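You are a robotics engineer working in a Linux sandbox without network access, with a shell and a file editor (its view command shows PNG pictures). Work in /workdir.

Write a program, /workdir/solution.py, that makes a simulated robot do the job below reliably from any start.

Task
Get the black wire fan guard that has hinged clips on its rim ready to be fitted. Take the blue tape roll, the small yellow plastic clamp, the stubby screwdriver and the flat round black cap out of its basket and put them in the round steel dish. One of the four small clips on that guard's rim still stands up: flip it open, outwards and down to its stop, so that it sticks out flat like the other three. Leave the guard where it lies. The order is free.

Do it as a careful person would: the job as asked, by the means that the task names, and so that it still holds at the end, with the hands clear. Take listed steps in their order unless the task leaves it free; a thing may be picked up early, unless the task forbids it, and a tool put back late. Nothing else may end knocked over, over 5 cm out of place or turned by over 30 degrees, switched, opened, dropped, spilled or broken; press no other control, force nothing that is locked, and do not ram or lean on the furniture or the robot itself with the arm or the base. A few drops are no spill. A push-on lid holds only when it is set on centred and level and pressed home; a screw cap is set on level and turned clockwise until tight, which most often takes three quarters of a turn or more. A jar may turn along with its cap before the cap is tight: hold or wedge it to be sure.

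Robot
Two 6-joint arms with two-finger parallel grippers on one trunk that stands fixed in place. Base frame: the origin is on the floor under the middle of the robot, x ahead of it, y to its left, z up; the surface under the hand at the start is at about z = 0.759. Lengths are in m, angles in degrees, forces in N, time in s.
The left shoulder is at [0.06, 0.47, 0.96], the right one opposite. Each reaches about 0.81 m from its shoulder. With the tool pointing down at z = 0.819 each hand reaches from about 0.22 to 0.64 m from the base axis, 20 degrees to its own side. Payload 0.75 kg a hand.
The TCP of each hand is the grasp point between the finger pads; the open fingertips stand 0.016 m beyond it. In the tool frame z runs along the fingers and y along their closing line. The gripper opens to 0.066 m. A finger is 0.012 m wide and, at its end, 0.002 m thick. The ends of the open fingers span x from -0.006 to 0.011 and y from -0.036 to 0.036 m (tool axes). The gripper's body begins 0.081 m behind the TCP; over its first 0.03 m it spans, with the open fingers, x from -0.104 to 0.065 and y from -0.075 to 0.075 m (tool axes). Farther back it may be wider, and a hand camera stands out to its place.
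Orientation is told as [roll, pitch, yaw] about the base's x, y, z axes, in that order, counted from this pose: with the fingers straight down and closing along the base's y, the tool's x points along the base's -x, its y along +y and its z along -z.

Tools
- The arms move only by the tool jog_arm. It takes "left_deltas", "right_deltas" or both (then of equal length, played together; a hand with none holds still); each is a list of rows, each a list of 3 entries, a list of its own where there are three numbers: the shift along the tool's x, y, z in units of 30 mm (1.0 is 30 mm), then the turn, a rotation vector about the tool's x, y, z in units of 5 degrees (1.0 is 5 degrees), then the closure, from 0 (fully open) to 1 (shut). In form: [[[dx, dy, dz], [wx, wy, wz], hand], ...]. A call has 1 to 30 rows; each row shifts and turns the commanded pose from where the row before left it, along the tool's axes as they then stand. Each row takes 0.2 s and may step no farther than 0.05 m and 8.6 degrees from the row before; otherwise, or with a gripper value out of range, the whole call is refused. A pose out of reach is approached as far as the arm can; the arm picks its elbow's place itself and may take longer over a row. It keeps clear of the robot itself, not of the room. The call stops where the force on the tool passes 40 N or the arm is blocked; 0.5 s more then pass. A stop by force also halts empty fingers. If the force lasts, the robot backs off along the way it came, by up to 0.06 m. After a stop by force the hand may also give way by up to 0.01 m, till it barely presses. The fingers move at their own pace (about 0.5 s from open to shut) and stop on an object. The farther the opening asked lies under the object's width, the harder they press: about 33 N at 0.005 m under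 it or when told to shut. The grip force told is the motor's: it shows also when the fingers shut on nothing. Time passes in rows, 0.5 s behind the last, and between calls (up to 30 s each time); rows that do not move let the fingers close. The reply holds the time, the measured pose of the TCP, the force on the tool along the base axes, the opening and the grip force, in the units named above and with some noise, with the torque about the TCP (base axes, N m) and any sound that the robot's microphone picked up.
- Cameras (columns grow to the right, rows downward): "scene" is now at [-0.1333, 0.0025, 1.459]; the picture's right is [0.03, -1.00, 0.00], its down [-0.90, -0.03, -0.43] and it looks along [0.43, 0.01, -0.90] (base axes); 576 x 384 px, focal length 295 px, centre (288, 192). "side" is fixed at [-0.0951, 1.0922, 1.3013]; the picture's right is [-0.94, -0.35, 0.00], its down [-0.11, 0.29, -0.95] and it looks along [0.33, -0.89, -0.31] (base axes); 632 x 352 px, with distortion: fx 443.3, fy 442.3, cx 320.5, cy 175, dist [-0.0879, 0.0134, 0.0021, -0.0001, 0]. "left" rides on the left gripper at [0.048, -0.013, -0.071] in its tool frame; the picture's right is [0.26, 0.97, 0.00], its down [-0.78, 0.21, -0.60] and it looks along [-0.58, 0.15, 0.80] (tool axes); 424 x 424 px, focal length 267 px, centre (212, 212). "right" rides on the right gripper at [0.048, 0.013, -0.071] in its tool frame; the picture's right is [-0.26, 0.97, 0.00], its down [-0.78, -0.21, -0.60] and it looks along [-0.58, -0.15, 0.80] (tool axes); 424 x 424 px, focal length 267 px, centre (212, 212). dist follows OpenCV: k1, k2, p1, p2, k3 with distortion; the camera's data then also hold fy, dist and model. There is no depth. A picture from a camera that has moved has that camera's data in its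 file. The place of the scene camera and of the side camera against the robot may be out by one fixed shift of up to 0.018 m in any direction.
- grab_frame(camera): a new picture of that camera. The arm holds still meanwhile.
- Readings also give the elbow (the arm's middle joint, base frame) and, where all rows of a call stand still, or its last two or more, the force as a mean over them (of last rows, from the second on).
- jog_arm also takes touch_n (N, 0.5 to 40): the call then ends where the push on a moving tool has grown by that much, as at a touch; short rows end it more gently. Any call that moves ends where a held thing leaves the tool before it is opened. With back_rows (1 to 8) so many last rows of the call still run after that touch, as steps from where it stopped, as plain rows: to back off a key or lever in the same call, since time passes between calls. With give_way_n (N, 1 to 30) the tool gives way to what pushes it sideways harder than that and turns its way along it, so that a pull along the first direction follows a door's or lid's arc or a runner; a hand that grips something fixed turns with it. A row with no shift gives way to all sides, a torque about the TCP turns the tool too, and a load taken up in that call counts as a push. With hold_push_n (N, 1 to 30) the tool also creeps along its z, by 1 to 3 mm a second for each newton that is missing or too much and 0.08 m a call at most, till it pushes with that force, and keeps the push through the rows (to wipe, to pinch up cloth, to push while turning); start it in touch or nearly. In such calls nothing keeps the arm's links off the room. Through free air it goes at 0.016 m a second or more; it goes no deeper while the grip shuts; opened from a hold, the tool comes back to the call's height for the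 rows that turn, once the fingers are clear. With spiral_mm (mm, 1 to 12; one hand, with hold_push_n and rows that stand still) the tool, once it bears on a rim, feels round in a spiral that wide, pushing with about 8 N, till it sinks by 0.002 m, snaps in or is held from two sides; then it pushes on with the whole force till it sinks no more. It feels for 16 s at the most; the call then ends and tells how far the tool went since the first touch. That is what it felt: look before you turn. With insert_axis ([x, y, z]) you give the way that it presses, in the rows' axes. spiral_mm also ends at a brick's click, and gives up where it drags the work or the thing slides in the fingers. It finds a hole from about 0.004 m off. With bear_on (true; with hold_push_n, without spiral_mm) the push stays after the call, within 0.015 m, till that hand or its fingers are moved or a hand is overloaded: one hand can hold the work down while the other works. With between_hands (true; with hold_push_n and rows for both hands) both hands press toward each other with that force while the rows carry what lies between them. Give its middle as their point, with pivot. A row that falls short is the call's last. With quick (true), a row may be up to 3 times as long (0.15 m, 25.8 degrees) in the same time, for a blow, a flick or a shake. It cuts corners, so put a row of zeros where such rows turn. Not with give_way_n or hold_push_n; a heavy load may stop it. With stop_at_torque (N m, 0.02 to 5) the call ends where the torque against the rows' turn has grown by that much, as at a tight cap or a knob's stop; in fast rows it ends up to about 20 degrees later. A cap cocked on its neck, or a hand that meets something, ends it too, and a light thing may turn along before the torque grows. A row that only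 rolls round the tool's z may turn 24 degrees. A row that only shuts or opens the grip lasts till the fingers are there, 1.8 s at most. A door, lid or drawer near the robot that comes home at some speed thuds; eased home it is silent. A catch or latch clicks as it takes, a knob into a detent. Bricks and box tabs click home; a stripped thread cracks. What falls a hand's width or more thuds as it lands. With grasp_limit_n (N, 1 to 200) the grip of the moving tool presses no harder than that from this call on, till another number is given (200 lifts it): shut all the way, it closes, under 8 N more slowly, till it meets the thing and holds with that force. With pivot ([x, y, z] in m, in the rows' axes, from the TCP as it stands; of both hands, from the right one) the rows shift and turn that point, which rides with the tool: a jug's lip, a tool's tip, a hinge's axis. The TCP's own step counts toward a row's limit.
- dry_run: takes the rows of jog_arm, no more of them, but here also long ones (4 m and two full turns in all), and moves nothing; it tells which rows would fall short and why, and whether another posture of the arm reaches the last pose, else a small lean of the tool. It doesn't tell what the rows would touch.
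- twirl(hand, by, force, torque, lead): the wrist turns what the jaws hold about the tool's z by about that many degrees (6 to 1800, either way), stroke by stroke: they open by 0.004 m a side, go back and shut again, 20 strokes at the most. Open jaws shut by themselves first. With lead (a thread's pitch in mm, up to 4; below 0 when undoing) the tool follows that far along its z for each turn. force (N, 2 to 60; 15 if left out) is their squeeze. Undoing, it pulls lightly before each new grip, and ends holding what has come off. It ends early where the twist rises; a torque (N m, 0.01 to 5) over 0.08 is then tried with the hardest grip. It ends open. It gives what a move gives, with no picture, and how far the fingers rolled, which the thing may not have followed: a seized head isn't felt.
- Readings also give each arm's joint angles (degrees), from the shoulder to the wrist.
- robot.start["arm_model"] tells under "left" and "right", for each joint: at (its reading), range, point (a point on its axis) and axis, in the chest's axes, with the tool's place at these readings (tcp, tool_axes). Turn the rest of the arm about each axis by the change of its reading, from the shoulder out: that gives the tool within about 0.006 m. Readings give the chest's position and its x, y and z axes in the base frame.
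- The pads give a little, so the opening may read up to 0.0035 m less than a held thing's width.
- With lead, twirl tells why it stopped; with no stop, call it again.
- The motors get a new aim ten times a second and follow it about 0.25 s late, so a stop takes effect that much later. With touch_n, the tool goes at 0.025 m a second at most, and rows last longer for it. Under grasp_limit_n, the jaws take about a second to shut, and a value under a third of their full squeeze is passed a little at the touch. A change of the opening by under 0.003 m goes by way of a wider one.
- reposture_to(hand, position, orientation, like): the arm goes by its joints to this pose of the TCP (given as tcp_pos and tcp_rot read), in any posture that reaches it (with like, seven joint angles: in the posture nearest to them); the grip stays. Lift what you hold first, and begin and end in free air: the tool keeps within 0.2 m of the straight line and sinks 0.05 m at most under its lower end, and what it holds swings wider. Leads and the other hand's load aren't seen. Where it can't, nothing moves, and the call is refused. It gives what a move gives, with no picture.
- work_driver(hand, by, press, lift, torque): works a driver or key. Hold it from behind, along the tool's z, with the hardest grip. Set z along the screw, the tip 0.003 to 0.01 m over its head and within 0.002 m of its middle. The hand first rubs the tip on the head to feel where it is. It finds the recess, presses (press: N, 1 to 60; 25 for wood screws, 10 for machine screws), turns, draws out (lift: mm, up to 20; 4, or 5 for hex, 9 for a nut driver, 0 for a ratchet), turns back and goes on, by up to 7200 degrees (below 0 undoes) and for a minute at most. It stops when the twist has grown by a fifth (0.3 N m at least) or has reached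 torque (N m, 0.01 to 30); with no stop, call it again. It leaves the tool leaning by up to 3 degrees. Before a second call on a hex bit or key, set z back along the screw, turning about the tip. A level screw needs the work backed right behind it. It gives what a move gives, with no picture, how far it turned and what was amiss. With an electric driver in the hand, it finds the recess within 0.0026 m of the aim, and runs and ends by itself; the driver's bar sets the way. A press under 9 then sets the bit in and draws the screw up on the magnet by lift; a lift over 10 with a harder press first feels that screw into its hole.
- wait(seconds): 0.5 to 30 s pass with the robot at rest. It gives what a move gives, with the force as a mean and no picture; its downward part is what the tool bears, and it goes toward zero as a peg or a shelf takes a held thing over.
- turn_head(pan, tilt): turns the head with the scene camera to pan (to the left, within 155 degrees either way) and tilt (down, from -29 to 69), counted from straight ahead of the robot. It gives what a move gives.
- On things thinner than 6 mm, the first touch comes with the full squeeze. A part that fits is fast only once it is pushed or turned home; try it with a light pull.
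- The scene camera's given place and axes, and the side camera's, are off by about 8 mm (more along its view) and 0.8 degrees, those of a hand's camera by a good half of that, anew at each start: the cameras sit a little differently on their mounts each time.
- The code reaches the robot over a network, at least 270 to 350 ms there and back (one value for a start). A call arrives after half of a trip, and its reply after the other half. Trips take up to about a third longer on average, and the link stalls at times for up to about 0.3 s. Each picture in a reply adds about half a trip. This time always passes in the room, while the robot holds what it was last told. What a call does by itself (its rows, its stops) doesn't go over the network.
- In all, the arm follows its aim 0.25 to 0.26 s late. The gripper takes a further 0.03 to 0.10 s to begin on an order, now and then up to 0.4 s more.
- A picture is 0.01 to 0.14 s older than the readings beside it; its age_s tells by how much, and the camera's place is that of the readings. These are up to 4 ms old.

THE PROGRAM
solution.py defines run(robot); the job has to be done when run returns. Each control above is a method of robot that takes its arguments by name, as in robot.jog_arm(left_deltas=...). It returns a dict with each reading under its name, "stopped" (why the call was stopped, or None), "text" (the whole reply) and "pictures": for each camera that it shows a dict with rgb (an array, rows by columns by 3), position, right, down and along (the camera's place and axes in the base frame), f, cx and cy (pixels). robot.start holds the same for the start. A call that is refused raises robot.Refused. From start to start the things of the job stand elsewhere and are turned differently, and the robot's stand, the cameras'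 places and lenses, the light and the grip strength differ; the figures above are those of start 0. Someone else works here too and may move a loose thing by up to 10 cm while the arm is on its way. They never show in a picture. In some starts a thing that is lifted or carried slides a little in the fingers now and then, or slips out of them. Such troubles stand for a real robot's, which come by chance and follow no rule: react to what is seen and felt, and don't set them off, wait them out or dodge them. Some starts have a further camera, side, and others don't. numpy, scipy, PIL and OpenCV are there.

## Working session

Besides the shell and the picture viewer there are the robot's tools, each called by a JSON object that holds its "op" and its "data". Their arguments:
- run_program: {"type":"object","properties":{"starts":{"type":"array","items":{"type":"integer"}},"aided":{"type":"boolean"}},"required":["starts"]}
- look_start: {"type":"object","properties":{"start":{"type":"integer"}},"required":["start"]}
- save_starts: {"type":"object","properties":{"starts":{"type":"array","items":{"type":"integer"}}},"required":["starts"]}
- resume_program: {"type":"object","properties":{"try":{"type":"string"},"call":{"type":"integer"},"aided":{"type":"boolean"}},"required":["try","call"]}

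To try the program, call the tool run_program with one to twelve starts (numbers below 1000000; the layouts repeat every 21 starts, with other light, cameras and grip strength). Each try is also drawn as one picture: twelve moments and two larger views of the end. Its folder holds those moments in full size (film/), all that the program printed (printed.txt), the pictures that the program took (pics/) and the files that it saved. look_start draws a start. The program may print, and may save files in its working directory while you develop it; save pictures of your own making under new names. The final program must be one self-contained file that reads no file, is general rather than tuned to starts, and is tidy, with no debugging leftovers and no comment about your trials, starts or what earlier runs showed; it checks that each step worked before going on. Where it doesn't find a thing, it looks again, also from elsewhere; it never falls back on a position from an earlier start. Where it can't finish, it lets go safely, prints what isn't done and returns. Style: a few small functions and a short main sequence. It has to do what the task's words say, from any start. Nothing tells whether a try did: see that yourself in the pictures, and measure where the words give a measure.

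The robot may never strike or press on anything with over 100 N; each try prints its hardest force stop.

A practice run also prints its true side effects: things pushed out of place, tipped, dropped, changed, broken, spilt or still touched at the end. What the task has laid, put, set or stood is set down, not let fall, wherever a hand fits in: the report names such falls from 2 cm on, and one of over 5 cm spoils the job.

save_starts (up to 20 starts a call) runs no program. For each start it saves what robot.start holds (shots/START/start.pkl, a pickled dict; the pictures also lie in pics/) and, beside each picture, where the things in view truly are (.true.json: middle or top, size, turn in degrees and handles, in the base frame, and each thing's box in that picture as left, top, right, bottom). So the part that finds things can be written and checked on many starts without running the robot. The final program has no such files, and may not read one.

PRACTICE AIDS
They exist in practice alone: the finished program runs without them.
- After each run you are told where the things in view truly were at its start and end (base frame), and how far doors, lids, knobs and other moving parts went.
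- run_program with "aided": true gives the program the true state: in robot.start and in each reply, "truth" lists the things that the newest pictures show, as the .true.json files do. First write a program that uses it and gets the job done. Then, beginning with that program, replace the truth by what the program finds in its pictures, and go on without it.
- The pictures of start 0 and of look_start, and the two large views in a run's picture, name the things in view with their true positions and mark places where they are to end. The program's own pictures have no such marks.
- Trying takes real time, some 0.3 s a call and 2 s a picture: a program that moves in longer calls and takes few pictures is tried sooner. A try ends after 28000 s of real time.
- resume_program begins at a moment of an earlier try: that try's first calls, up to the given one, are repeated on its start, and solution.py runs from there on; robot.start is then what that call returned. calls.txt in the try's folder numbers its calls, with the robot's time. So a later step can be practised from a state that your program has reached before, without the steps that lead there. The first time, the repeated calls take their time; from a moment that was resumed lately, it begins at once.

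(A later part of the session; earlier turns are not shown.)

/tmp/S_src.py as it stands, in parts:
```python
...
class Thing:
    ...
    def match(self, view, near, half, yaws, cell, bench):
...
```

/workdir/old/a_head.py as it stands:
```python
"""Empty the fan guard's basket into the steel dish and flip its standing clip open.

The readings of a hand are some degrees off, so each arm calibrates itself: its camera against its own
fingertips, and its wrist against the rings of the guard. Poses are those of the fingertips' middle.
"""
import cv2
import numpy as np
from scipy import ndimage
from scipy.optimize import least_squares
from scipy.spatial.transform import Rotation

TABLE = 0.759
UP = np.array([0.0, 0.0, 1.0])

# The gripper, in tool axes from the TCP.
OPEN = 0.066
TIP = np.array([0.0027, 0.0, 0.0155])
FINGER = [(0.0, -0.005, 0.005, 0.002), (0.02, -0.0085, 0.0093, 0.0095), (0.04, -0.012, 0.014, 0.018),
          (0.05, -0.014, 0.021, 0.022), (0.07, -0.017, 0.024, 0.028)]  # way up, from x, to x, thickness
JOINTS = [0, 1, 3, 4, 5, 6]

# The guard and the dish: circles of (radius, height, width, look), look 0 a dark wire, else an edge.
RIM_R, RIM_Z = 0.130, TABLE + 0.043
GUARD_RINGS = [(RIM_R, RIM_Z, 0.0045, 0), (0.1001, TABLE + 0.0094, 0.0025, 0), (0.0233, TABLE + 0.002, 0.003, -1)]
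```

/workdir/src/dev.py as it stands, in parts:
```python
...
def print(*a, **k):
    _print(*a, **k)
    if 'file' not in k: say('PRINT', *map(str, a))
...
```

```bash
cd /workdir; cat > tools/lowers.py <<'E'
import sys,re,glob
for p in sys.argv[1:]:
  for run in sorted(glob.glob(f'/workdir/runs/{p}')):
    seq=[]; what=''
    for l in open(run+'/dev.txt'):
        m=re.match(r'\[(\d+) .*mv (\w) \[(.*?)\] err \[(.*?)\] .*gap ([\d.]+) F \((.*?)\) elb (\d+)',l)
        if m:
            g=list(map(float,m[3].split())); e=list(map(float,m[4].split())); F=list(map(float,m[6].split()))
            if seq and (abs(seq[-1][0][0]-g[0])+abs(seq[-1][0][1]-g[1])>0.0011): seq=[]
            seq.append((g,e,F,m[7],m[2],m[1]))
        elif 'PLAN' in l: what=l.split('PLAN')[1].split()[1][:5]
        elif ' lower ' in l:
            print(run[-2:],seq[-1][5],seq[-1][4],what,'ln',seq[-1][0][4],'el',seq[-1][3],'|',' '.join(f'{g[2]*1e3:.0f}:{e[2]:+.1f}/{F[2]:.0f}' for g,e,F,*_ in seq[-7:] if g[2]<0.822),'=>',l.split()[-1]); seq=[]
E
python tools/lowers.py '008_start[028]' '008_start6' | cut -c1-150
```

```text
t0 31 l cap ln 0.0 el 97 | 800:+1.0/6 786:+0.2/5 774:+0.5/6 764:+2.2/8 758:+5.9/14 764:+2.1/-5 => -0.1
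t0 39 l cap ln 0.0 el 67 | 795:+0.3/5 781:-0.3/5 769:-0.7/4 759:+4.0/7 763:-0.3/-4 => 4.0
t0 52 r cap ln 0.0 el 57 | 795:-3.9/5 781:-2.4/5 769:-1.1/5 759:+3.0/12 753:+8.9/17 762:+0.2/-4 => 2.9
t0 61 r cap ln 0.0 el 104 | 809:+2.1/6 795:+1.1/7 783:+1.5/5 773:+4.3/16 777:+0.1/3 => 4.3
t0 74 l clamp ln 0.4 el 130 | 803:-0.5/6 789:-0.7/6 777:-0.9/6 767:+1.3/8 761:+6.3/16 767:+0.8/-9 => 0.3
t0 84 l clamp ln 0.4 el 55 | 811:+1.0/-1 797:-2.8/5 785:-3.8/5 775:+2.9/8 769:+8.9/13 778:+0.2/-4 => 2.9
t0 96 l screw ln 0.0 el 117 | 807:+0.5/7 793:+0.9/7 781:+0.4/8 771:+0.2/6 => 0.2
t0 105 l screw ln 0.0 el 68 | 803:-0.4/6 789:-0.2/5 777:-0.1/4 767:+1.0/10 761:+6.4/15 767:+0.6/-6 => 0.4
t0 116 r screw ln 0.0 el 57 | 803:+0.3/6 789:+0.3/7 777:+0.4/6 767:-0.9/5 => -0.9
t0 125 r screw ln 0.0 el 95 | 817:+1.6/5 803:+0.4/5 791:+0.1/6 781:+4.0/12 785:+0.2/-8 => 4.0
t0 136 l roll ln 0.0 el 126 | 809:-1.3/7 795:-0.3/6 783:-0.9/6 773:-0.2/7 => -0.2
t0 145 l roll ln 0.0 el 67 | 803:+1.1/5 789:-1.1/4 777:-0.8/6 767:+2.8/9 761:+8.4/15 769:+0.5/-4 => 2.4
t0 156 r roll ln 0.0 el 58 | 803:+1.8/3 789:+1.7/6 777:-1.0/5 767:+1.2/6 => 1.2
t0 165 r roll ln 0.0 el 107 | 817:+0.2/5 803:+0.6/6 791:+1.3/6 781:+7.9/15 789:+0.8/-9 => 7.9
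t2 46 l cap ln 0.0 el 72 | 801:-0.1/4 787:-0.9/5 775:+0.3/5 765:+3.9/7 769:-0.2/-4 => 3.9
t2 55 l cap ln 0.0 el 52 | 795:-0.9/4 781:+0.6/4 769:-2.0/4 759:+3.4/11 753:+9.7/12 763:+0.1/4 => 3.7
t2 67 r cap ln 0.4 el 90 | 797:-1.0/5 783:+0.6/5 771:+0.7/5 761:+5.6/14 767:-0.2/-7 => 5.6
t2 76 r cap ln 0.4 el 74 | 811:+0.3/5 797:+0.8/5 785:+1.2/6 775:+10.4/13 785:-0.2/-8 => 10.4
t2 89 l clamp ln 0.0 el 89 | 801:-0.5/5 787:-1.1/6 775:-1.2/5 765:+2.6/10 759:+7.9/15 767:+1.0/-6 => 1.9
t2 114 l clamp ln 0.4 el 92 | 804:-0.3/4 790:-0.1/5 778:-0.9/4 768:+2.5/6 762:+6.5/9 768:+0.4/-9 => 0.5
t2 122 l clamp ln 0.4 el 69 | 797:-0.8/5 783:+0.9/5 771:-0.2/5 761:+3.5/7 764:+0.0/-5 => 3.5
t2 134 r clamp ln 0.0 el 63 | 795:+3.3/6 781:-1.1/4 769:+1.1/6 759:+4.8/9 764:-0.1/-5 => 4.8
t2 143 r clamp ln 0.0 el 77 | 809:+1.9/2 795:-1.4/5 783:+0.4/5 773:+4.6/11 778:-0.0/-4 => 4.6
t2 154 l screw ln 0.0 el 97 | 807:-0.2/3 793:-1.0/5 781:+1.2/5 771:-0.9/6 => -0.9
t2 178 l screw ln 0.0 el 97 | 807:+0.5/6 793:-0.4/6 781:-0.4/6 771:-0.9/5 => -0.9
t2 188 l screw ln 0.0 el 55 | 803:-0.7/5 789:-0.8/5 777:+0.1/3 767:+0.9/4 761:+2.5/4 755:+7.2/11 762:+0.8/2 => -4.8
t2 199 r screw ln 0.0 el 66 | 803:+1.1/5 789:-1.1/5 777:-0.0/5 767:-0.5/5 => -0.5
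t2 208 r screw ln 0.0 el 59 | 817:+0.8/4 803:-0.1/4 791:+0.9/4 781:+5.4/8 786:+0.3/-8 => 5.4
t2 219 l roll ln 0.0 el 107 | 809:-0.8/6 795:-0.4/5 783:+0.6/6 773:+0.2/7 => 0.2
t2 228 l roll ln 0.0 el 55 | 803:-1.8/4 789:+0.5/4 777:+1.1/5 767:+0.8/5 761:+6.3/9 767:-0.1/-6 => 0.3
t2 239 r roll ln 0.2 el 79 | 803:+0.1/3 789:+1.2/5 777:+0.8/4 767:+1.4/5 => 1.4
t2 248 r roll ln 0.2 el 79 | 817:+0.5/5 803:+0.3/5 791:+0.3/5 781:+6.5/10 788:-0.4/2 => 6.5
t8 78 r cap ln 0.4 el 52 | 803:-2.6/3 789:+1.1/5 777:+4.4/5 781:-0.9/-8 => 14.4
t8 102 r cap ln 0.4 el 52 | 802:-2.5/2 788:-2.3/4 776:+0.4/5 766:+4.3/7 771:+0.1/3 => 4.3
t8 111 r cap ln 0.4 el 118 | 811:-1.1/6 797:-1.0/5 785:+0.3/7 775:+4.5/9 779:+3.6/-7 => 4.5
t8 124 l clamp ln 0.2 el 98 | 801:-1.6/4 787:+0.5/6 775:+1.3/5 765:+0.9/5 759:+5.1/13 764:+1.8/-8 => -0.9
t8 133 l clamp ln 0.2 el 60 | 796:+0.6/6 782:-1.0/5 770:-1.9/5 760:+1.9/9 754:+7.6/12 762:+0.3/-6 => 1.6
t8 144 r clamp ln 0.0 el 89 | 795:-1.2/4 781:-0.3/5 769:-0.2/6 759:-0.0/5 753:+4.5/14 757:+0.6/-7 => -1.5
t8 154 r clamp ln 0.0 el 76 | 809:-0.9/4 795:+1.0/5 783:-1.2/4 773:+0.8/5 767:+4.9/12 772:+0.7/-7 => -1.1
t8 165 l screw ln 0.2 el 106 | 807:+2.0/6 793:-2.0/6 781:-2.0/5 771:-1.4/5 => -1.4
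t8 174 l screw ln 0.2 el 61 | 803:-1.0/4 789:+1.1/6 777:+0.2/4 767:-1.0/5 761:+4.5/11 766:+0.3/-6 => -1.5
t8 188 l screw ln 0.4 el 73 | 803:-4.1/4 789:-1.4/4 777:+0.3/5 767:+1.0/6 => 1.0
t8 198 l screw ln 0.4 el 70 | 809:-0.3/5 795:+0.3/5 783:+0.9/4 773:+1.1/4 767:+2.0/4 761:+4.7/7 766:+1.0/-5 => -7.3
t8 209 r screw ln 0.2 el 48 | 809:-0.1/1 795:-4.7/3 783:-3.2/4 773:-0.8/4 => -0.8
t8 219 r screw ln 0.2 el 77 | 817:+2.7/4 803:-0.3/5 791:+1.6/7 781:+1.2/11 775:+6.7/17 782:+0.4/3 => 0.7
t8 230 l roll ln 0.0 el 105 | 810:-0.9/4 796:+0.3/5 784:+1.2/5 774:+1.4/5 => 1.4
t8 239 l roll ln 0.0 el 82 | 810:+1.5/5 796:-0.6/5 784:-0.7/6 774:+1.2/9 768:+6.4/15 775:+0.5/4 => 0.4
t8 248 r roll ln 0.2 el 54 | 810:-2.6/2 796:-0.7/5 784:-0.1/5 774:-1.5/5 => -1.5
t8 257 r roll ln 0.2 el 102 | 817:-2.0/5 803:+0.7/5 791:-1.1/5 781:+7.4/11 788:+0.1/-0 => 7.4
t6 102 r cap ln 0.4 el 101 | 803:-1.1/5 789:+1.7/5 777:+1.6/6 767:+3.9/9 770:-0.2/4 => 3.9
t6 111 r cap ln 0.4 el 130 | 811:-1.3/8 797:+0.1/7 785:-0.2/7 775:+5.3/15 780:+0.4/-11 => 5.3
t6 123 r clamp ln 0.0 el 97 | 801:-0.4/6 787:-0.4/6 775:-0.2/6 765:+0.6/8 759:+6.2/16 765:+0.6/-7 => 0.2
t6 132 r clamp ln 0.0 el 127 | 809:+0.2/8 795:+0.8/7 783:+1.1/8 773:+4.0/14 777:-0.1/3 => 4.0
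t6 142 r screw ln 0.0 el 67 | 807:-1.2/4 793:-2.7/5 781:-1.3/3 771:-0.5/6 => -0.5
t6 161 r screw ln 0.0 el 68 | 807:-1.7/5 793:-1.2/6 781:-2.1/5 771:-0.9/5 => -0.9
t6 171 r screw ln 0.0 el 123 | 817:-0.5/6 803:+1.2/6 791:+0.9/5 781:+0.3/7 775:+5.9/20 781:+0.5/2 => -0.1
t6 181 r roll ln 0.0 el 78 | 807:-1.6/6 793:-0.4/5 781:-0.8/5 771:-0.9/5 => -0.9
t6 190 r roll ln 0.0 el 121 | 817:-0.7/5 803:-0.5/6 791:-0.0/6 781:+4.2/9 785:+1.6/-9 => 4.2
```

```bash
cd /workdir && ls && ls src tools && cat build.sh && wc -l src/* && cat src/a_head.py src/b_arm.py
```

```text
build.sh
old
pics
runs
shots
solution.py
src
start0
tools
src:
a_head.py
b_arm.py
c_view.py
d_things.py
dev.py
e_bench.py
exp1.py
exp2.py
f_job.py

tools:
base.py
bench.py
common.py
evalseek.py
gfit.py
kin.py
lowers.py
mont.py
pics.py
plansim.py
replay.py
show.sh
track.py
#!/bin/bash
cd /workdir; cat src/[a-z]_*.py > solution.py; [ "$1" = final ] || cat src/dev.py >> solution.py; python3 -c "import ast;ast.parse(open('solution.py').read())"; wc -l solution.py
  104 src/a_head.py
  138 src/b_arm.py
  194 src/c_view.py
   89 src/d_things.py
   67 src/dev.py
  142 src/e_bench.py
   57 src/exp1.py
   19 src/exp2.py
  273 src/f_job.py
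 1083 total
"""Empty the fan guard's basket into the steel dish and flip its standing clip open.

The head camera gives a map of the bench. The readings of a hand are some degrees off, so each arm
calibrates itself: its camera against its own fingertips, and its wrist against the rings of the guard.
A thing that no single arm can take all the way is set down on the bench for the other arm.

A pose is (x, y, z, yaw, lean) of the fingertips' middle; a spot is (x, y, yaw) of a thing.
"""
import cv2
import numpy as np
from scipy import ndimage
from scipy.optimize import least_squares
from scipy.spatial.transform import Rotation

TABLE = 0.759
UP = np.array([0.0, 0.0, 1.0])
RISE = np.array([0.0, 0.0, 1.0, 0.0, 0.0])

# The arm and its gripper, in tool axes.
JOINTS = [0, 1, 3, 4, 5, 6]
LAG = np.radians([[0.2, 1.6, 0.4, -0.1, 0.15, 0.25], [-0.1, -0.55, -0.35, -0.3, -0.2, 0.0]])  # going down, up
REACH, WRIST = 0.575, 0.2155
OPEN = 0.066
TIP = np.array([0.0027, 0.0, 0.0155])
FINGER = [(0.0, -0.005, 0.005, 0.002), (0.02, -0.0085, 0.0093, 0.0095), (0.04, -0.012, 0.014, 0.018),
          (0.05, -0.014, 0.021, 0.022), (0.07, -0.017, 0.024, 0.028)]  # way up, from x, to x, thickness
CAMERA = np.array([[x, y, -0.078] for x in (0.03, 0.066) for y in (-0.03, 0.0, 0.03)])
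BODY = np.array([[x, y, -0.0965] for x in np.linspace(-0.107, 0.062, 5) for y in np.linspace(-0.075, 0.075, 5)
                 if abs(x + 0.0225) > 0.08 or abs(y) > 0.07])
GRIPS = [(flip, lean) for flip in (0.0, np.pi) for lean in (0.0, 0.2, 0.4)]
APPROACH, LET_GO = 0.018, 0.007  # opening beyond a thing's width

# The guard: rings of (radius, height, width, whether a wire or an edge), and (radius, height) profiles.
RIM_R, RIM_Z = 0.130, TABLE + 0.043
RINGS = [(RIM_R, RIM_Z, 0.0045, True), (0.1001, TABLE + 0.0094, 0.0025, True), (0.0233, TABLE + 0.002, 0.003, False)]
BASKET = np.transpose([(0.047, TABLE + 0.004), (0.1, TABLE + 0.009), (0.12, TABLE + 0.018), (RIM_R, RIM_Z)])
CLIPS, PINS = np.array([0, 90, 170, 244]), np.array([39, 218])  # degrees round the rim from one of the clips
CLIP = np.linspace((0.005, 0.012), (0.007, 0.026), 6)  # a standing clip, outward and up from its hinge

DISH_R, DISH_Z, DISH_FLOOR_R, DISH_FLOOR_Z = 0.0755, TABLE + 0.042, 0.064, TABLE + 0.014


class Trouble(Exception):
    """A step did not work."""


# ---------------------------------------------------------------- geometry

def turn(axis, angle):
    return cv2.Rodrigues(np.asarray(axis, float) * angle)[0]


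def turn_between(first, second):
    """The rotation vector, in base axes, that takes the first orientation to the second."""
    return Rotation.from_matrix(second @ first.T).as_rotvec()


def heading(angle):
    return np.stack([np.cos(angle), np.sin(angle)], -1)


def bearing(vector):
    return np.arctan2(vector[..., 1], vector[..., 0])


def wrap(angle):
    return (angle + np.pi) % (2 * np.pi) - np.pi


def apart(first, second):
    return np.hypot(first[..., 0] - second[..., 0], first[..., 1] - second[..., 1])


def at(place, *more):
    """The place's x and y followed by further coordinates."""
    return np.stack(np.broadcast_arrays(place[..., 0], place[..., 1], *more), -1)


def angles(count):
    return np.arange(count) * 2 * np.pi / count


def grid(half, cell):
    line = np.arange(-round(half / cell), round(half / cell) + 1) * cell
    return np.stack(np.meshgrid(line, line, indexing="ij"), -1)


def attitude(yaw, lean):
    """Tool axes with the fingers down, leaning toward the yaw; they close level and across it."""
    ahead, cos, sin = at(heading(yaw), 0.0), np.cos(lean)[..., None], np.sin(lean)[..., None]
    return np.stack([-cos * ahead - sin * UP, np.cross(UP, ahead), sin * ahead - cos * UP], -1)


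def carried(poses, points):
    """Where points of the tool are at these poses."""
    return poses[..., None, :3] + points @ attitude(poses[..., 3], poses[..., 4]).swapaxes(-1, -2)


def finger_shape(side, gap):
    """Corners of a finger's cross sections."""
    return np.array([[[x, side * (gap / 2 + y), -up] for x in (back, front) for y in (0, thick)]
                     for up, back, front, thick in FINGER])


# ---------------------------------------------------------------- arms

class Arm:
    """An arm that is steered by its joints' angles, making up for their offsets and their friction."""

    def __init__(self, robot, side):
        model = robot.start["arm_model"][side]
        chest = np.array(robot.start["chest position"])
        self.robot, self.side, sign = robot, side, 1 if side == "left" else -1
        self.zero = np.radians(model["at"])[JOINTS]
        self.range = np.radians(model["range"])[JOINTS]
        self.points = np.array(model["point"])[JOINTS] + chest
        self.axes = np.array([model["axis"][j] / np.linalg.norm(model["axis"][j]) for j in JOINTS])
        self.tool = Rotation.from_matrix(np.transpose(model["tool_axes"])).as_matrix()
        self.tip = np.array(model["tcp"]) + chest + self.tool @ TIP
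        self.shoulder = self.points[1]
        self.home = at(self.shoulder + [0.22, 0.05 * sign, 0], TABLE + 0.22, 0.0, 0.0)
        self.lens = np.array([0.0481, -0.0125 * sign, -0.0712]) - TIP
        self.lens_axes = Rotation.from_matrix(np.transpose([[0.256 * sign, 0.9667, 0.0],
                                                            [-0.7757, 0.2054 * sign, -0.5968],
                                                            [-0.5769, 0.1527 * sign, 0.8024]])).as_matrix()
        self.error = np.zeros(5)  # offsets of two wrist joints, and the shift into the map
        self.calibrated = False
        self.way = np.zeros(6, int)  # 1 where the joint last went up
        self.opening = OPEN
        self.read(robot.start)
        self.command = self.joints

    def forward(self, joints, error=np.zeros(5)):
        """Place, axes and Jacobian of the fingertips at these readings."""
        axes, shift, lines = np.eye(3), error[2:], []
        for axis, point, angle in zip(self.axes, self.points, joints - self.zero + np.r_[0, 0, 0, error[:2], 0]):
            lines.append((axes @ axis, axes @ point + shift))
            joint = turn(axis, angle)
            shift, axes = shift + axes @ (point - joint @ point), axes @ joint
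        tip = axes @ self.tip + shift
        spins, points = np.array(lines).transpose(1, 0, 2)
        return tip, axes @ self.tool, np.vstack([np.cross(spins, tip - points).T, spins.T])

    def inverse(self, place, axes, joints, error=np.zeros(5)):
        """The joint angles for a place and axes of the fingertips, and how far they miss."""
        for _ in range(60):
            tip, tool, jacobian = self.forward(joints, error)
            miss = np.r_[place - tip, turn_between(tool, axes)]
            if np.abs(miss).max() < 2e-5:
                break
            step = np.linalg.solve(jacobian.T @ jacobian + 1e-4 * np.eye(6), jacobian.T @ miss)
            joints = np.clip(joints + np.clip(step, -0.3, 0.3), *self.range.T)
        return joints, np.abs(miss).max()

    def read(self, reply):
        axes = Rotation.from_euler("xyz", reply[self.side + "_tcp_rot"], degrees=True).as_matrix() * [-1, 1, -1]
        rough = np.radians(reply[self.side + "_joint angles"])[JOINTS]
        self.joints = self.inverse(reply[self.side + "_tcp_pos"] + axes @ TIP, axes, rough)[0]
        self.gap = reply[self.side + "_finger_gap"]

    def unwound(self, pose):
        """The pose with its yaw within half a turn of the arm's own direction."""
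        ahead = bearing(pose[:3] - self.shoulder)
        return np.r_[pose[:3], ahead + wrap(pose[3] - ahead), pose[4]]

    def pose(self):
        tip, axes, _ = self.forward(self.joints, self.error)
        return self.unwound(np.r_[tip, bearing(-axes[:, 0]), np.arcsin(-axes[2, 0])])

    def strain(self, poses):
        """A cost that rises steeply toward the ends of the reach and of the wrist's roll."""
        raised = at(poses, np.maximum(poses[..., 2], RIM_Z + 0.035), poses[..., 3], poses[..., 4])
        wrist = carried(raised, np.array([[0.0, 0.0, -WRIST]]))[..., 0, :] - self.shoulder - self.error[2:]
        roll = np.abs(wrap(poses[..., 3] - bearing(wrist)))
        return (np.exp((np.linalg.norm(wrist, axis=-1) - REACH) / 0.005) + np.exp((roll - 2.3) / 0.1)
                + 0.15 * roll + 8 * poses[..., 4] ** 2)

    def play(self, commands, rest):
        """Run through these commanded joint angles, then stand still for some rows."""
        closure = float(np.clip(1 - self.opening / OPEN, 0, 1))
        poses = [self.forward(joints)[:2] for joints in [self.command] + commands]
        rows = []
        for (place, axes), (goal, goal_axes) in zip(poses, poses[1:]):
            shift = axes.T @ (goal - goal_axes @ TIP - place + axes @ TIP)
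            spin = np.degrees(axes.T @ turn_between(axes, goal_axes))
            parts = int(max(np.linalg.norm(shift) / 0.049, np.linalg.norm(spin) / 8.5)) + 1
            for part in range(parts):
                step = Rotation.from_rotvec(-spin * part / parts, degrees=True).apply(shift / parts)
                rows.append([(step / 0.03).tolist(), (spin / parts / 5).tolist(), closure])
        rows += [[[0, 0, 0], [0, 0, 0], closure]] * rest
        for first in range(0, len(rows), 30):
            reply = self.robot.jog_arm(**{self.side + "_deltas": rows[first:first + 30]})
            self.read(reply)
            if reply["stopped"]:
                self.command = self.joints - LAG.mean(0)
                raise Trouble(f"the {self.side} arm stopped: {reply['stopped']}")
        self.command = commands[-1] if commands else self.command

    def move(self, path, step=0.03, free=True):
        """Go along straight lines through the poses; what a free move misses is made up for in the next."""
        joints, way, commands, pose = self.joints, self.way, [], self.pose()
        for goal in map(self.unwound, path):
            count = int(max(np.linalg.norm((goal - pose)[:3]) / step, np.linalg.norm((goal - pose)[3:]) / 0.125)) + 1
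            for pose in np.linspace(pose, goal, count + 1)[1:]:
                after, miss = self.inverse(pose[:3], attitude(*pose[3:]), joints, self.error)
                if miss > 0.002:
                    raise Trouble(f"a pose is out of the {self.side} arm's reach")
                way = np.where(np.abs(after - joints) > 3e-4, after > joints, way).astype(int)
                joints = after
                commands.append(joints - LAG[way, range(6)])
        self.way = way
        self.play(commands, 1)
        if free:
            self.command = self.command + 0.8 * (self.joints - joints)

    def lower(self, pose, beyond):
        """Go down in steps till something is touched, at most so far beyond the pose; tells the height left."""
        self.move([pose + 0.036 * RISE], step=0.012)
        for height in (0.022, 0.01, 0.0, -0.006, -0.012):
            if height >= -beyond:
                self.move([pose + height * RISE], step=0.006, free=False)
                left = self.pose()[2] - pose[2]
                if left - height > 0.0035:
                    self.move([pose + left * RISE], free=False)
                    break
        return left

    def lift(self, z):
        pose = self.pose()
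        self.move([pose + max(z - pose[2], 0) * RISE], step=0.015)

    def grip(self, opening):
        self.opening = min(opening, OPEN)
        self.play([], 2)

    def holds(self):
        return self.opening == 0 and self.gap > 0.003

    def look(self):
        return View(self.robot.grab_frame(camera=self.side)["pictures"][self.side], self)
```

```bash
cd /workdir && cat src/c_view.py src/d_things.py
```

```text
# ---------------------------------------------------------------- pictures

class View:
    """A picture and its camera's pose; that of a hand's camera follows the arm's calibration."""

    def __init__(self, picture, arm=None):
        self.rgb = self.whole = picture["rgb"].astype(np.float32)
        paleness = self.rgb.min(2)
        self.white = self.rgb[paleness >= np.percentile(paleness, 85)].mean(0)
        self.focal, self.middle = picture["f"], np.array([picture["cx"], picture["cy"]]) - 0.5
        self.place = np.array(picture["position"])
        self.axes = np.transpose([picture["right"], picture["down"], picture["along"]])
        if arm:
            self.arm, self.joints, self.gap = arm, arm.joints, arm.gap
            self.hide_fingers()

    def aim(self, error):
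        self.tip, self.tool, _ = self.arm.forward(self.joints, error)
        self.place, self.axes = self.tip + self.tool @ self.arm.lens, self.tool @ self.arm.lens_axes

    def hide_fingers(self):
        self.aim(self.arm.error)
        mask = np.zeros(self.whole.shape[:2], np.uint8)
        for side in (1, -1):
            sections = self.project(self.tip + finger_shape(side, self.gap) @ self.tool.T).round().astype(np.int32)
            for pair in zip(sections, sections[1:]):
                cv2.fillConvexPoly(mask, cv2.convexHull(np.vstack(pair)), 1)
        self.rgb = np.where(cv2.dilate(mask, np.ones((7, 7), np.uint8))[..., None], np.nan, self.whole)

    def project(self, points):
        local = (points - self.place) @ self.axes
        return self.middle + self.focal * local[..., :2] / np.maximum(local[..., 2:], 0.005)

    def sample(self, pixels):
        """The colours at these pixels as shares of white, not a number where nothing is seen."""
        flat = pixels.reshape(len(pixels), -1, 2).astype(np.float32)
        colours = cv2.remap(self.rgb, flat, None, cv2.INTER_LINEAR, borderValue=(np.nan,) * 3)
        return colours.reshape(pixels.shape[:-1] + (3,)) / self.white

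    def plan(self, centre, z, half, cell):
        """The level plane at this height as seen from above: the cells' places and colours."""
        places = centre[:2] + grid(half, cell)
        return places, self.sample(self.project(at(places, z)))


def shade(colours):
    return np.log(colours.mean(-1) + 0.05)


def ramp(value, low, high):
    return np.clip((value - low) / (high - low), 0, 1)


def correlate(feature, pattern):
    return cv2.filter2D(np.nan_to_num(feature).astype(np.float32), -1, pattern.astype(np.float32),
                        borderType=cv2.BORDER_CONSTANT)


def peak(places, score, allowed):
    """The best allowed place and its score."""
    score = np.where(allowed, score, -1)
    return places[np.unravel_index(score.argmax(), score.shape)], float(score.max())


def band(offsets, radius, width):
    return np.exp(-((np.linalg.norm(offsets, axis=-1) - radius) / width) ** 2)


def calibrate_lens(arm, views):
    """Find where the camera sits from the outline of the open fingertips."""
    image = np.sqrt(cv2.GaussianBlur(np.mean([view.whole for view in views], (0, 3)), (0, 0), 1.0))
    outline = np.array([[0.0093, 0.0423, -0.02], [0.0048, 0.0345, 0], [0.0048, 0.033, 0],
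                        [-0.0048, 0.033, 0], [-0.0085, 0.033, -0.02]])
    share = np.linspace(0.1, 0.9, 8)[:, None, None]
    for half, cell in ((0.015, 0.0012), (0.0016, 0.0004), (0.0004, 0.0002)):
        line = grid(half, cell)[:, 0, 0]
        trials = arm.lens + np.stack(np.meshgrid(line, line, line), -1).reshape(-1, 3)
        contrast = 0
        for side in (1, -1):
            local = (outline[:, None] * [1, side, 1] - trials) @ arm.lens_axes
            pixels = views[0].middle + views[0].focal * local[..., :2] / local[..., 2:]
            for first in (0, 2, 3):
                edge = pixels[first + 1] - pixels[first]
                outward = edge[:, ::-1] * [-side, side] / np.linalg.norm(edge, axis=1, keepdims=True)
                for way in (1, -1):
                    spots = pixels[first] + share * edge + 1.5 * way * outward
                    contrast += way * ndimage.map_coordinates(image, spots.T[::-1], order=1).sum(1)
        arm.lens = trials[np.argmax(contrast)]
    for view in views:
        view.hide_fingers()


def trace_ring(view, centre, ring, reach):
    """Look across a circle for its image: its points, the pixels where they are seen, and the normals there."""
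    radius, z, width, is_wire = ring
    count = int(40 + 900 * radius)
    points = at(centre + radius * heading(angles(count)), z)
    pixels = view.project(points)
    along = np.roll(pixels, -1, 0) - np.roll(pixels, 1, 0)
    along /= np.linalg.norm(along, axis=1, keepdims=True) + 1e-9
    normal = along[:, ::-1] * [-1, 1]
    scale = view.focal / np.maximum((points - view.place) @ view.axes[:, 2], 0.03)
    offsets = np.arange(-int(6 * reach / width) - 8, int(6 * reach / width) + 9) * width / 6
    sideways = np.linspace(-0.002, 0.002, 7)[:, None] * along[:, None, None]
    spots = offsets[:, None, None] * normal[:, None, None] + sideways
    profile = view.sample(pixels[:, None, None] + scale[:, None, None, None] * spots).mean(2)
    profile = shade(profile) if is_wire else 3 * np.sqrt(profile.mean(-1))

    def mean(*steps):
        return np.mean([np.roll(profile, -step, 1) for step in steps], 0)[:, 7:-7]

    if is_wire:
        response = np.minimum(mean(-7, -6, -5), mean(5, 6, 7)) - mean(-2, -1, 0, 1, 2)
    else:
        response = mean(-1, -2, -3) - mean(1, 2, 3)
    offsets, best = offsets[7:-7], np.nan_to_num(response).argmax(1)
    height = response[np.arange(count), best]
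    near = np.abs(np.arange(len(offsets)) - best[:, None]) <= 4
    weights = np.where(near, np.maximum(response - 0.6 * height[:, None], 0), 0)
    found = (height > 0.1) & np.isfinite(weights).all(1) & (best > 0) & (best < len(offsets) - 1)
    offset = (weights[found] * offsets).sum(1) / weights[found].sum(1)
    return points[found], pixels[found] + (offset * scale[found])[:, None] * normal[found], normal[found]


def fit_rings(views, centre, before, doubt):
    """The arm's error that lays the guard's rings on their images, and how many points agree."""
    def misses(trial):
        parts = []
        for view, (points, pixels, normals) in zip(views, traces):
            view.aim(trial)
            parts.append(((view.project(points) - pixels) * normals).sum(1) / max(0.6, 200 * reach))
        miss = np.concatenate(parts)
        return np.r_[(trial - before) / doubt, np.sign(miss) * np.sqrt(np.log1p(miss ** 2))]

    error = before
    for reach, rings in ((0.012, RINGS[:1]), (0.006, RINGS[:1]), (0.006, RINGS), (0.003, RINGS), (0.002, RINGS)):
        traces = []
        for view in views:
            view.aim(error)
            traces.append([np.concatenate(part) for part in zip(*(trace_ring(view, centre, ring, reach) for ring in rings))])
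        error = least_squares(misses, error, x_scale=[0.005, 0.005, 0.001, 0.001, 0.001], max_nfev=20).x
    return error, int((np.abs(misses(error)[len(error):]) < 1).sum())


def spot_guard(view, near, half):
    """The guard's rim is a thin dark circle."""
    places, colours = view.plan(near, RIM_Z, half + 0.15, 0.002)
    level = shade(colours)
    wire = cv2.morphologyEx(np.nan_to_num(level, nan=-3.0), cv2.MORPH_BLACKHAT, np.ones((7, 7), np.uint8))
    rim, outer, inner = (band(grid(0.15, 0.002), RIM_R + more, 0.003) for more in (0, 0.012, -0.012))
    score = correlate(np.minimum(wire, 1.2) * np.isfinite(level), (rim - (outer + inner) / 2) / rim.sum())
    return peak(places, score, apart(places, near) < half)


def spot_dish(view, near, half, cell):
    """The dish's rim and floor are circles of edges that face its centre; the score is per length in sight."""
    offsets, score = grid(0.085, cell), 0
    for radius, z, weight in ((DISH_R, DISH_Z, 0.6), (DISH_FLOOR_R, DISH_FLOOR_Z, 0.4)):
        places, colours = view.plan(near, z, half + 0.085, cell)
        down, across = np.gradient(cv2.GaussianBlur(shade(colours), (5, 5), 0.8))
        edges = np.nan_to_num(down + 1j * across) ** 2
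        edges /= np.abs(edges) + 0.03 ** 2
        ring = band(offsets, radius, 0.001 + cell)
        spokes = ring * np.exp(2j * bearing(offsets))
        seen = np.maximum(correlate(np.isfinite(down + across), ring), 0.3 * ring.sum())
        score += weight * (correlate(edges.real, spokes.real) + correlate(edges.imag, spokes.imag)) / seen
    return peak(places, score, apart(places, near) < half)


def clip_marks(view, centre, swing):
    """For each degree round the guard, how much darker it is along a clip at this swing than beside it."""
    outward, up = (CLIP @ turn(UP, np.radians(swing))[:2, :2]).T
    points = at(centre + (RIM_R + outward)[:, None] * heading(angles(360))[:, None], RIM_Z + up)
    level = view.sample(view.project(points)).mean(-1)
    beside = np.minimum(np.roll(level, 7, 0), np.roll(level, -7, 0))
    marks = np.nan_to_num(((beside - level) / (beside + level + 0.05)).mean(1))
    return ndimage.uniform_filter1d(marks, 3, mode="wrap")


def find_clips(view, centre):
    """The clips' angles, from the uneven spacing of what sticks out of the rim; the least flat one comes first."""
    flat = ndimage.maximum_filter1d(clip_marks(view, centre, 90), 3, mode="wrap").clip(0)
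    clips = (CLIPS + np.argmax(sum(np.roll(flat, -offset) ** 0.5 for offset in np.r_[CLIPS, PINS]))) % 360
    return np.radians(clips[np.argsort(flat[clips])])


def measure_clip(view, centre, near):
    """The angle and the swing, in degrees from upright, of the clip near an angle, and how well it shows."""
    degrees, swings = round(np.degrees(near)) + np.arange(-7, 8), np.arange(0, 106, 15)
    marks = np.array([clip_marks(view, centre, swing)[degrees % 360] for swing in swings])
    row, column = np.unravel_index(marks.argmax(), marks.shape)
    return np.radians(degrees[column]), swings[row], marks.max()


# ---------------------------------------------------------------- the things

def drum(radius, *heights):
    return np.vstack([at(radius * heading(angles(24)), z) for z in heights])


def barrel(*sections):
    """Points on the screwdriver, which lies along x, from sections of (x, radius)."""
    return np.vstack([np.roll(drum(radius, x), 1, 1) for x, radius in sections]) + 0.0165 * UP


def colour_maps(colours, cell):
    """How blue, yellow, dark and black each cell is; thin wires and glints don't count."""
    red, green, blue = np.moveaxis(np.nan_to_num(colours, nan=0.45), -1, 0)
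    warm, bright = np.minimum(red, green), np.max([red, green, blue], 0)
    solid = cv2.medianBlur(np.uint8(200 * bright.clip(0, 1)), 2 * round(0.002 / cell) + 1) / 200
    return {"blue": ramp((blue - red) / (blue + red + 0.15), 0.1, 0.24),
            "yellow": ramp((warm - blue) / (warm + blue + 0.15), 0.15, 0.35),
            "dark": ramp(solid, 0.5, 0.3), "black": ramp(solid, 0.36, 0.16)}


class Thing:
    """A thing to move: how wide it is where it is held, and how far beside its middle that is; its slot in the
    dish; its outline as discs of (x, radius, height of the underside); and its convex parts by colour."""

    def __init__(self, name, height, width, beside, slot, discs, parts):
        self.name, self.height, self.width, self.beside, self.slot, self.parts = name, height, width, beside, slot, parts
        self.along, self.radii, self.under = np.transpose(discs)
        self.is_round, self.is_thin = len(discs) == 1, height < 0.01
        self.spot, self.failures = None, 0

    def discs(self, spots):
        return spots[..., None, :2] + self.along[:, None] * heading(spots[..., 2:])

    def turns(self, spots):
        """The spots with all the yaws that come to the same."""
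        return at(spots[..., None, :], spots[..., 2:] + angles(24 if self.is_round else 1))

    def patterns(self, eye, yaw, cell):
        """The look on the plane of its top from an eye at this offset, as weights for each colour."""
        size = round((np.max(np.abs(self.along) + self.radii) + 0.025) / cell)
        labels = np.zeros((2 * size + 1,) * 2, np.uint8)
        parts = [(label, points @ turn(UP, yaw).T - self.height * UP) for label, (_, points) in enumerate(self.parts)]
        for label, points in sorted(parts, key=lambda part: part[1].mean(0) @ eye):
            flat = eye[:2] + (points - eye)[:, :2] * eye[2] / (eye - points)[:, 2:]
            corners = (16 * (flat[:, ::-1] / cell + size)).round().astype(np.int32)
            cv2.fillConvexPoly(labels, cv2.convexHull(corners), label + 1, shift=4)
        colours = np.array([""] + [colour for colour, _ in self.parts])[labels]
        near = (ndimage.distance_transform_edt(labels == 0) * cell < 0.006) & (colours != "any")
        own = {colour: colours == colour for colour, _ in self.parts if colour not in ("any", "pale")}
        return {colour: cells / max(cells.sum(), 1) - (near & ~cells) / (near & ~cells).sum() for colour, cells in own.items()}

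    def match(self, view, near, half, yaws, cell, bench):
        z = bench.floor(near) + self.height
        places, colours = view.plan(near, z, half + np.max(np.abs(self.along) + self.radii) + 0.015, cell)
        maps, allowed = colour_maps(colours, cell), (apart(places, near) < half) & (bench.open_space(places) > 0)
        trials = []
        for yaw in near[2] + (np.zeros(1) if self.is_round else yaws):
            patterns = self.patterns(view.place - at(near, z), yaw, cell)
            fits = [correlate(maps[key], patterns[key]).clip(0) for key in patterns]
            place, score = peak(places, np.prod(fits, 0) ** (1 / len(fits)), allowed)
            trials.append((at(place, yaw), score - 0.005 * abs(wrap(yaw - near[2]))))
        return max(trials, key=lambda trial: trial[1])

    def seek(self, view, near, half, bench, enough=0.5):
        """Its spot in a view, within half of a spot near by, or None."""
        spot, score = self.match(view, near, half, angles(24), 0.002, bench)
        if score > 0.3:
            spot, score = self.match(view, spot, 0.01, np.linspace(-0.2, 0.2, 9), 0.0008, bench)
        self.score = score
        return spot if score > enough else None


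def make_things():
    """The things in the order in which they go into the dish."""
    box = np.array([[x, y, z] for x in (-0.0135, 0.0135) for y in (-0.007, 0.007) for z in (0, 0.005)])
    return [Thing("black cap", 0.008, 0.049, 0.0, (-0.025, -0.0194, 0.0), [(0, 0.025, 0)],
                  [("black", drum(0.0245, 0, 0.008)), ("any", drum(0.0175, 0.0085))]),
            Thing("yellow clamp", 0.007, 0.014, 0.0, (0.03, 0.0297, 1.6), [(-0.007, 0.009, 0), (0.007, 0.009, 0)],
                  [("yellow", box)]),
            Thing("stubby screwdriver", 0.033, 0.035, 0.0, (-0.021, 0.029, 0.0),
                  [(-0.007, 0.018, 0), (0.006, 0.017, 0), (0.024, 0.013, 0), (0.045, 0.004, 0.013), (0.067, 0.004, 0.013)],
                  [("blue", barrel((-0.0195, 0.007), (-0.0175, 0.0125), (-0.012, 0.0175))),
                   ("dark", barrel((-0.012, 0.0175), (0.009, 0.016), (0.02, 0.01))),
                   ("blue", barrel((0.02, 0.01), (0.0275, 0.011))), ("any", barrel((0.0275, 0.003), (0.074, 0.003)))]),
            Thing("tape roll", 0.019, 0.014, 0.0237, (0.0134, -0.0217, 0.0), [(0, 0.031, 0)],
                  [("blue", drum(0.031, 0, 0.019)), ("pale", drum(0.019, 0.019))])]
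```

```bash
cd /workdir && cat src/e_bench.py
```

```text
# ---------------------------------------------------------------- the map, and plans on it

class Bench:
    """Where the guard, the dish and the things are, and where the bench is bare or cluttered."""

    def __init__(self):
        self.things = make_things()
        self.guard = self.dish = self.clips = self.corner = self.to_edge = self.to_clutter = None

    def chart(self, view):
        """Make the map from the head camera's view; tells whether it shows the guard and the dish."""
        ahead = np.array([0.35, 0.0])
        guard = spot_guard(view, ahead, 0.5)[0]
        eye, trials = view.place, []
        for share in np.linspace(0.95, 1.05, 11):  # the rim's size tells the camera's distance
            view.place = at(guard, RIM_Z) + share * (eye - at(guard, RIM_Z))
            trials.append((*spot_guard(view, guard, 0.02), view.place))
        guard, guard_score, view.place = max(trials, key=lambda trial: trial[1])
        dish, dish_score = spot_dish(view, ahead, 0.6, 0.002)
        self.scores = guard_score, dish_score
        if guard_score < 0.15 or dish_score < 0.33 or apart(guard, dish) < RIM_R + DISH_R:
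            return False
        places, colours = view.plan(guard, TABLE, 0.8, 0.005)
        bare = (colours.min(-1) > 0.7) & (np.ptp(colours, axis=-1) < 0.15)
        at_rims = places + (RIM_Z - TABLE) / (view.place[2] - TABLE) * (view.place[:2] - places)
        under, behind = ((apart(where, guard) < RIM_R + 0.006) | (apart(where, dish) < DISH_R + 0.006)
                         for where in (places, at_rims))
        nearest = ndimage.distance_transform_edt(behind & ~under, return_indices=True)[1]
        labels = ndimage.label(ndimage.binary_closing((bare | under)[tuple(nearest)]))[0]
        bare = labels == labels[len(labels) // 2, len(labels) // 2]
        labels = ndimage.label(ndimage.binary_opening(~bare & np.logical_or.accumulate(bare), iterations=2))[0]
        clutter = (labels > 0) & (np.bincount(labels.ravel())[labels] > 400)
        self.guard, self.dish, self.clips, self.corner = guard, dish, find_clips(view, guard), places[0, 0]
        self.to_edge = ndimage.distance_transform_edt(bare, 0.005)
        self.to_clutter = ndimage.distance_transform_edt(~clutter, 0.005) - ndimage.distance_transform_edt(clutter, 0.005)
        return True

    def look_up(self, distances, places):
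        cells = ((places[..., :2] - self.corner) / 0.005).round().astype(int).clip(0, len(distances) - 1)
        return distances[cells[..., 0], cells[..., 1]]

    def open_space(self, places):
        return self.look_up(self.to_clutter, places)

    def in_dish(self, places):
        return apart(places, self.dish) < DISH_FLOOR_R

    def floor(self, places):
        return np.where(self.in_dish(places), DISH_FLOOR_Z, np.interp(apart(places, self.guard), *BASKET, right=TABLE))

    def move_dish(self, dish):
        for thing in self.stored():
            thing.spot = thing.spot + at(dish - self.dish, 0.0)
        self.dish = dish

    def stored(self):
        return [thing for thing in self.things if thing.spot is not None and self.in_dish(thing.spot)]

    def neighbours(self, thing):
        """The other things and their spots. In the dish, a tall thing may come to lie partly on a thin one."""
        return {other: other.spot for other in self.things if other is not thing and other.spot is not None
                and not (other.is_thin and not thing.is_thin and self.in_dish(other.spot))}

    def tightness(self, points, radii, places, neighbours):
        """A cost for coming down at these places with discs that end close to the guard, the dish or a thing."""
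        gaps = np.inf
        for centre, inner, bottom, flare, outer, top in (
                (self.guard, 0.105, TABLE, 0.5, RIM_R + 0.034, RIM_Z + 0.003),
                (self.dish, DISH_FLOOR_R, DISH_FLOOR_Z, 0.27, DISH_R + 0.009, DISH_Z)):
            radius, inside = apart(points, centre), apart(places, centre)[..., None] < inner + 0.01
            gap = np.where(inside, inner + flare * (points[..., 2] - bottom) - radius, radius - outer)
            gaps = np.minimum(gaps, np.maximum(gap - radii, 2 * (points[..., 2] - top)))
        for thing, spots in neighbours.items():
            above = points[..., 2] - self.floor(spots)[..., None] - thing.height
            for centres, radius in zip(np.moveaxis(thing.discs(spots), -2, 0), thing.radii):
                gaps = np.minimum(gaps, np.maximum(apart(points, centres[..., None, :]) - radius - radii, 2 * above))
        return shortfall(gaps.min(-1), 0.002, 0.0015)

    def crowding(self, poses):
        """A cost for bringing the gripper's body over clutter, which may be tall."""
        return shortfall(self.open_space(carried(poses, BODY)).min(-1), 0.022, 0.005)

    def hold(self, thing, spots, flip, lean):
        """The poses in which the hand holds a thing at these spots."""
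        place = spots[..., :2] + thing.beside * heading(spots[..., 2] + np.pi / 2)
        return at(place, self.floor(place) + (0.005 * np.sin(lean) if thing.is_thin else 0.008), spots[..., 2] + flip, lean)

    def efforts(self, thing, spots, arms, neighbours):
        """For each arm and grip, what it costs to hold a thing at these spots."""
        hands = [np.vstack([finger_shape(side, thing.width + play)[:3].reshape(-1, 3) for side in (1, -1)] + [CAMERA])
                 for play in (LET_GO, APPROACH)]
        hand, costs = np.where(self.in_dish(spots)[..., None, None], *hands), {}
        for grip in GRIPS:
            poses = self.hold(thing, spots, *grip)
            cost = self.tightness(carried(poses, hand), 0, spots, neighbours) + self.crowding(poses)
            costs.update({(arm, grip): cost + arm.strain(poses) for arm in arms})
        return costs

    def slot(self, thing, arms):
        """Its slot, with the packing turned and mirrored to suit the hands and what the dish already holds."""
        turns, mirrors, cost, slots = np.tile(angles(24), 2), np.repeat([1, -1], 24), 0, {}
        for other in self.things:
            x, y, yaw = other.slot
            slots[other] = at(self.dish + x * heading(turns) + y * heading(turns + mirrors * np.pi / 2), turns + mirrors * yaw)
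            if other in self.stored():
                cost += 600 * (apart(other.discs(slots[other]).mean(-2), other.discs(other.spot).mean(-2)))
            else:
                earlier = {one: slots[one][:, None] for one in slots if one is not other and one.is_thin <= other.is_thin}
                cost += np.min(list(self.efforts(other, other.turns(slots[other]), arms, earlier).values()), (0, 2))
        return slots[thing][cost.argmin()]

    def free_spots(self, thing, slot):
        """Spots in the dish and spots on the way there, by place and yaw, and what each costs."""
        middle = (self.guard + self.dish) / 2
        inside, outside = slot[:2] + grid(0.024, 0.003).reshape(-1, 2), middle + grid(0.2, 0.0125).reshape(-1, 2)
        spots = at(np.vstack([inside[self.in_dish(inside)], outside[~self.in_dish(outside)]])[:, None], slot[2] + angles(24))
        discs, in_dish = at(thing.discs(spots), self.floor(spots)[..., None] + thing.under), self.in_dish(spots)
        astray = apart(thing.discs(spots).mean(-2), thing.discs(slot).mean(-2))
        to_edge = (self.look_up(self.to_edge, discs) - thing.radii).min(-1)
        by_way = 5 + 5 * apart(spots, middle) + 3 * (self.floor(spots) > TABLE) + shortfall(to_edge, 0.02, 0.004)
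        cost = self.tightness(discs, thing.radii + 0.006 * ~in_dish[..., None], spots, self.neighbours(thing))
        cost += np.where(in_dish, (astray / 0.004) ** 2, by_way)
        keep = cost.min(1) < np.where(in_dish[:, 0], cost[in_dish].min(), 0) + 20
        return spots[keep], cost[keep]

    def plan(self, thing, arms):
        """The first leg of the cheapest way to the dish: the arm, its grip, and the spots to take from and put at."""
        spots, cost = self.free_spots(thing, self.slot(thing, arms))
        starts, in_dish = thing.turns(thing.spot), self.in_dish(spots)
        takes, puts = (self.efforts(thing, where, arms, self.neighbours(thing)) for where in (starts, spots))
        onward = np.min([put + (cost + put)[in_dish].min() for put in puts.values()], 0)
        cost += np.where(in_dish, 0, onward.min(1, keepdims=True) if thing.is_round else onward)
        key = min(puts, key=lambda key: takes[key].min() + (cost + puts[key]).min())
        self.debug = takes[key].min(), (cost + puts[key]).min(), puts[key].ravel()[(cost + puts[key]).argmin()]
        return *key, starts[takes[key].argmin()], spots.reshape(-1, 3)[(cost + puts[key]).argmin()]


def shortfall(value, wanted, scale):
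    """A cost that is about 3 at the wanted value and grows evenly below it."""
    return 4 * np.logaddexp(0, (wanted - value) / scale)
```

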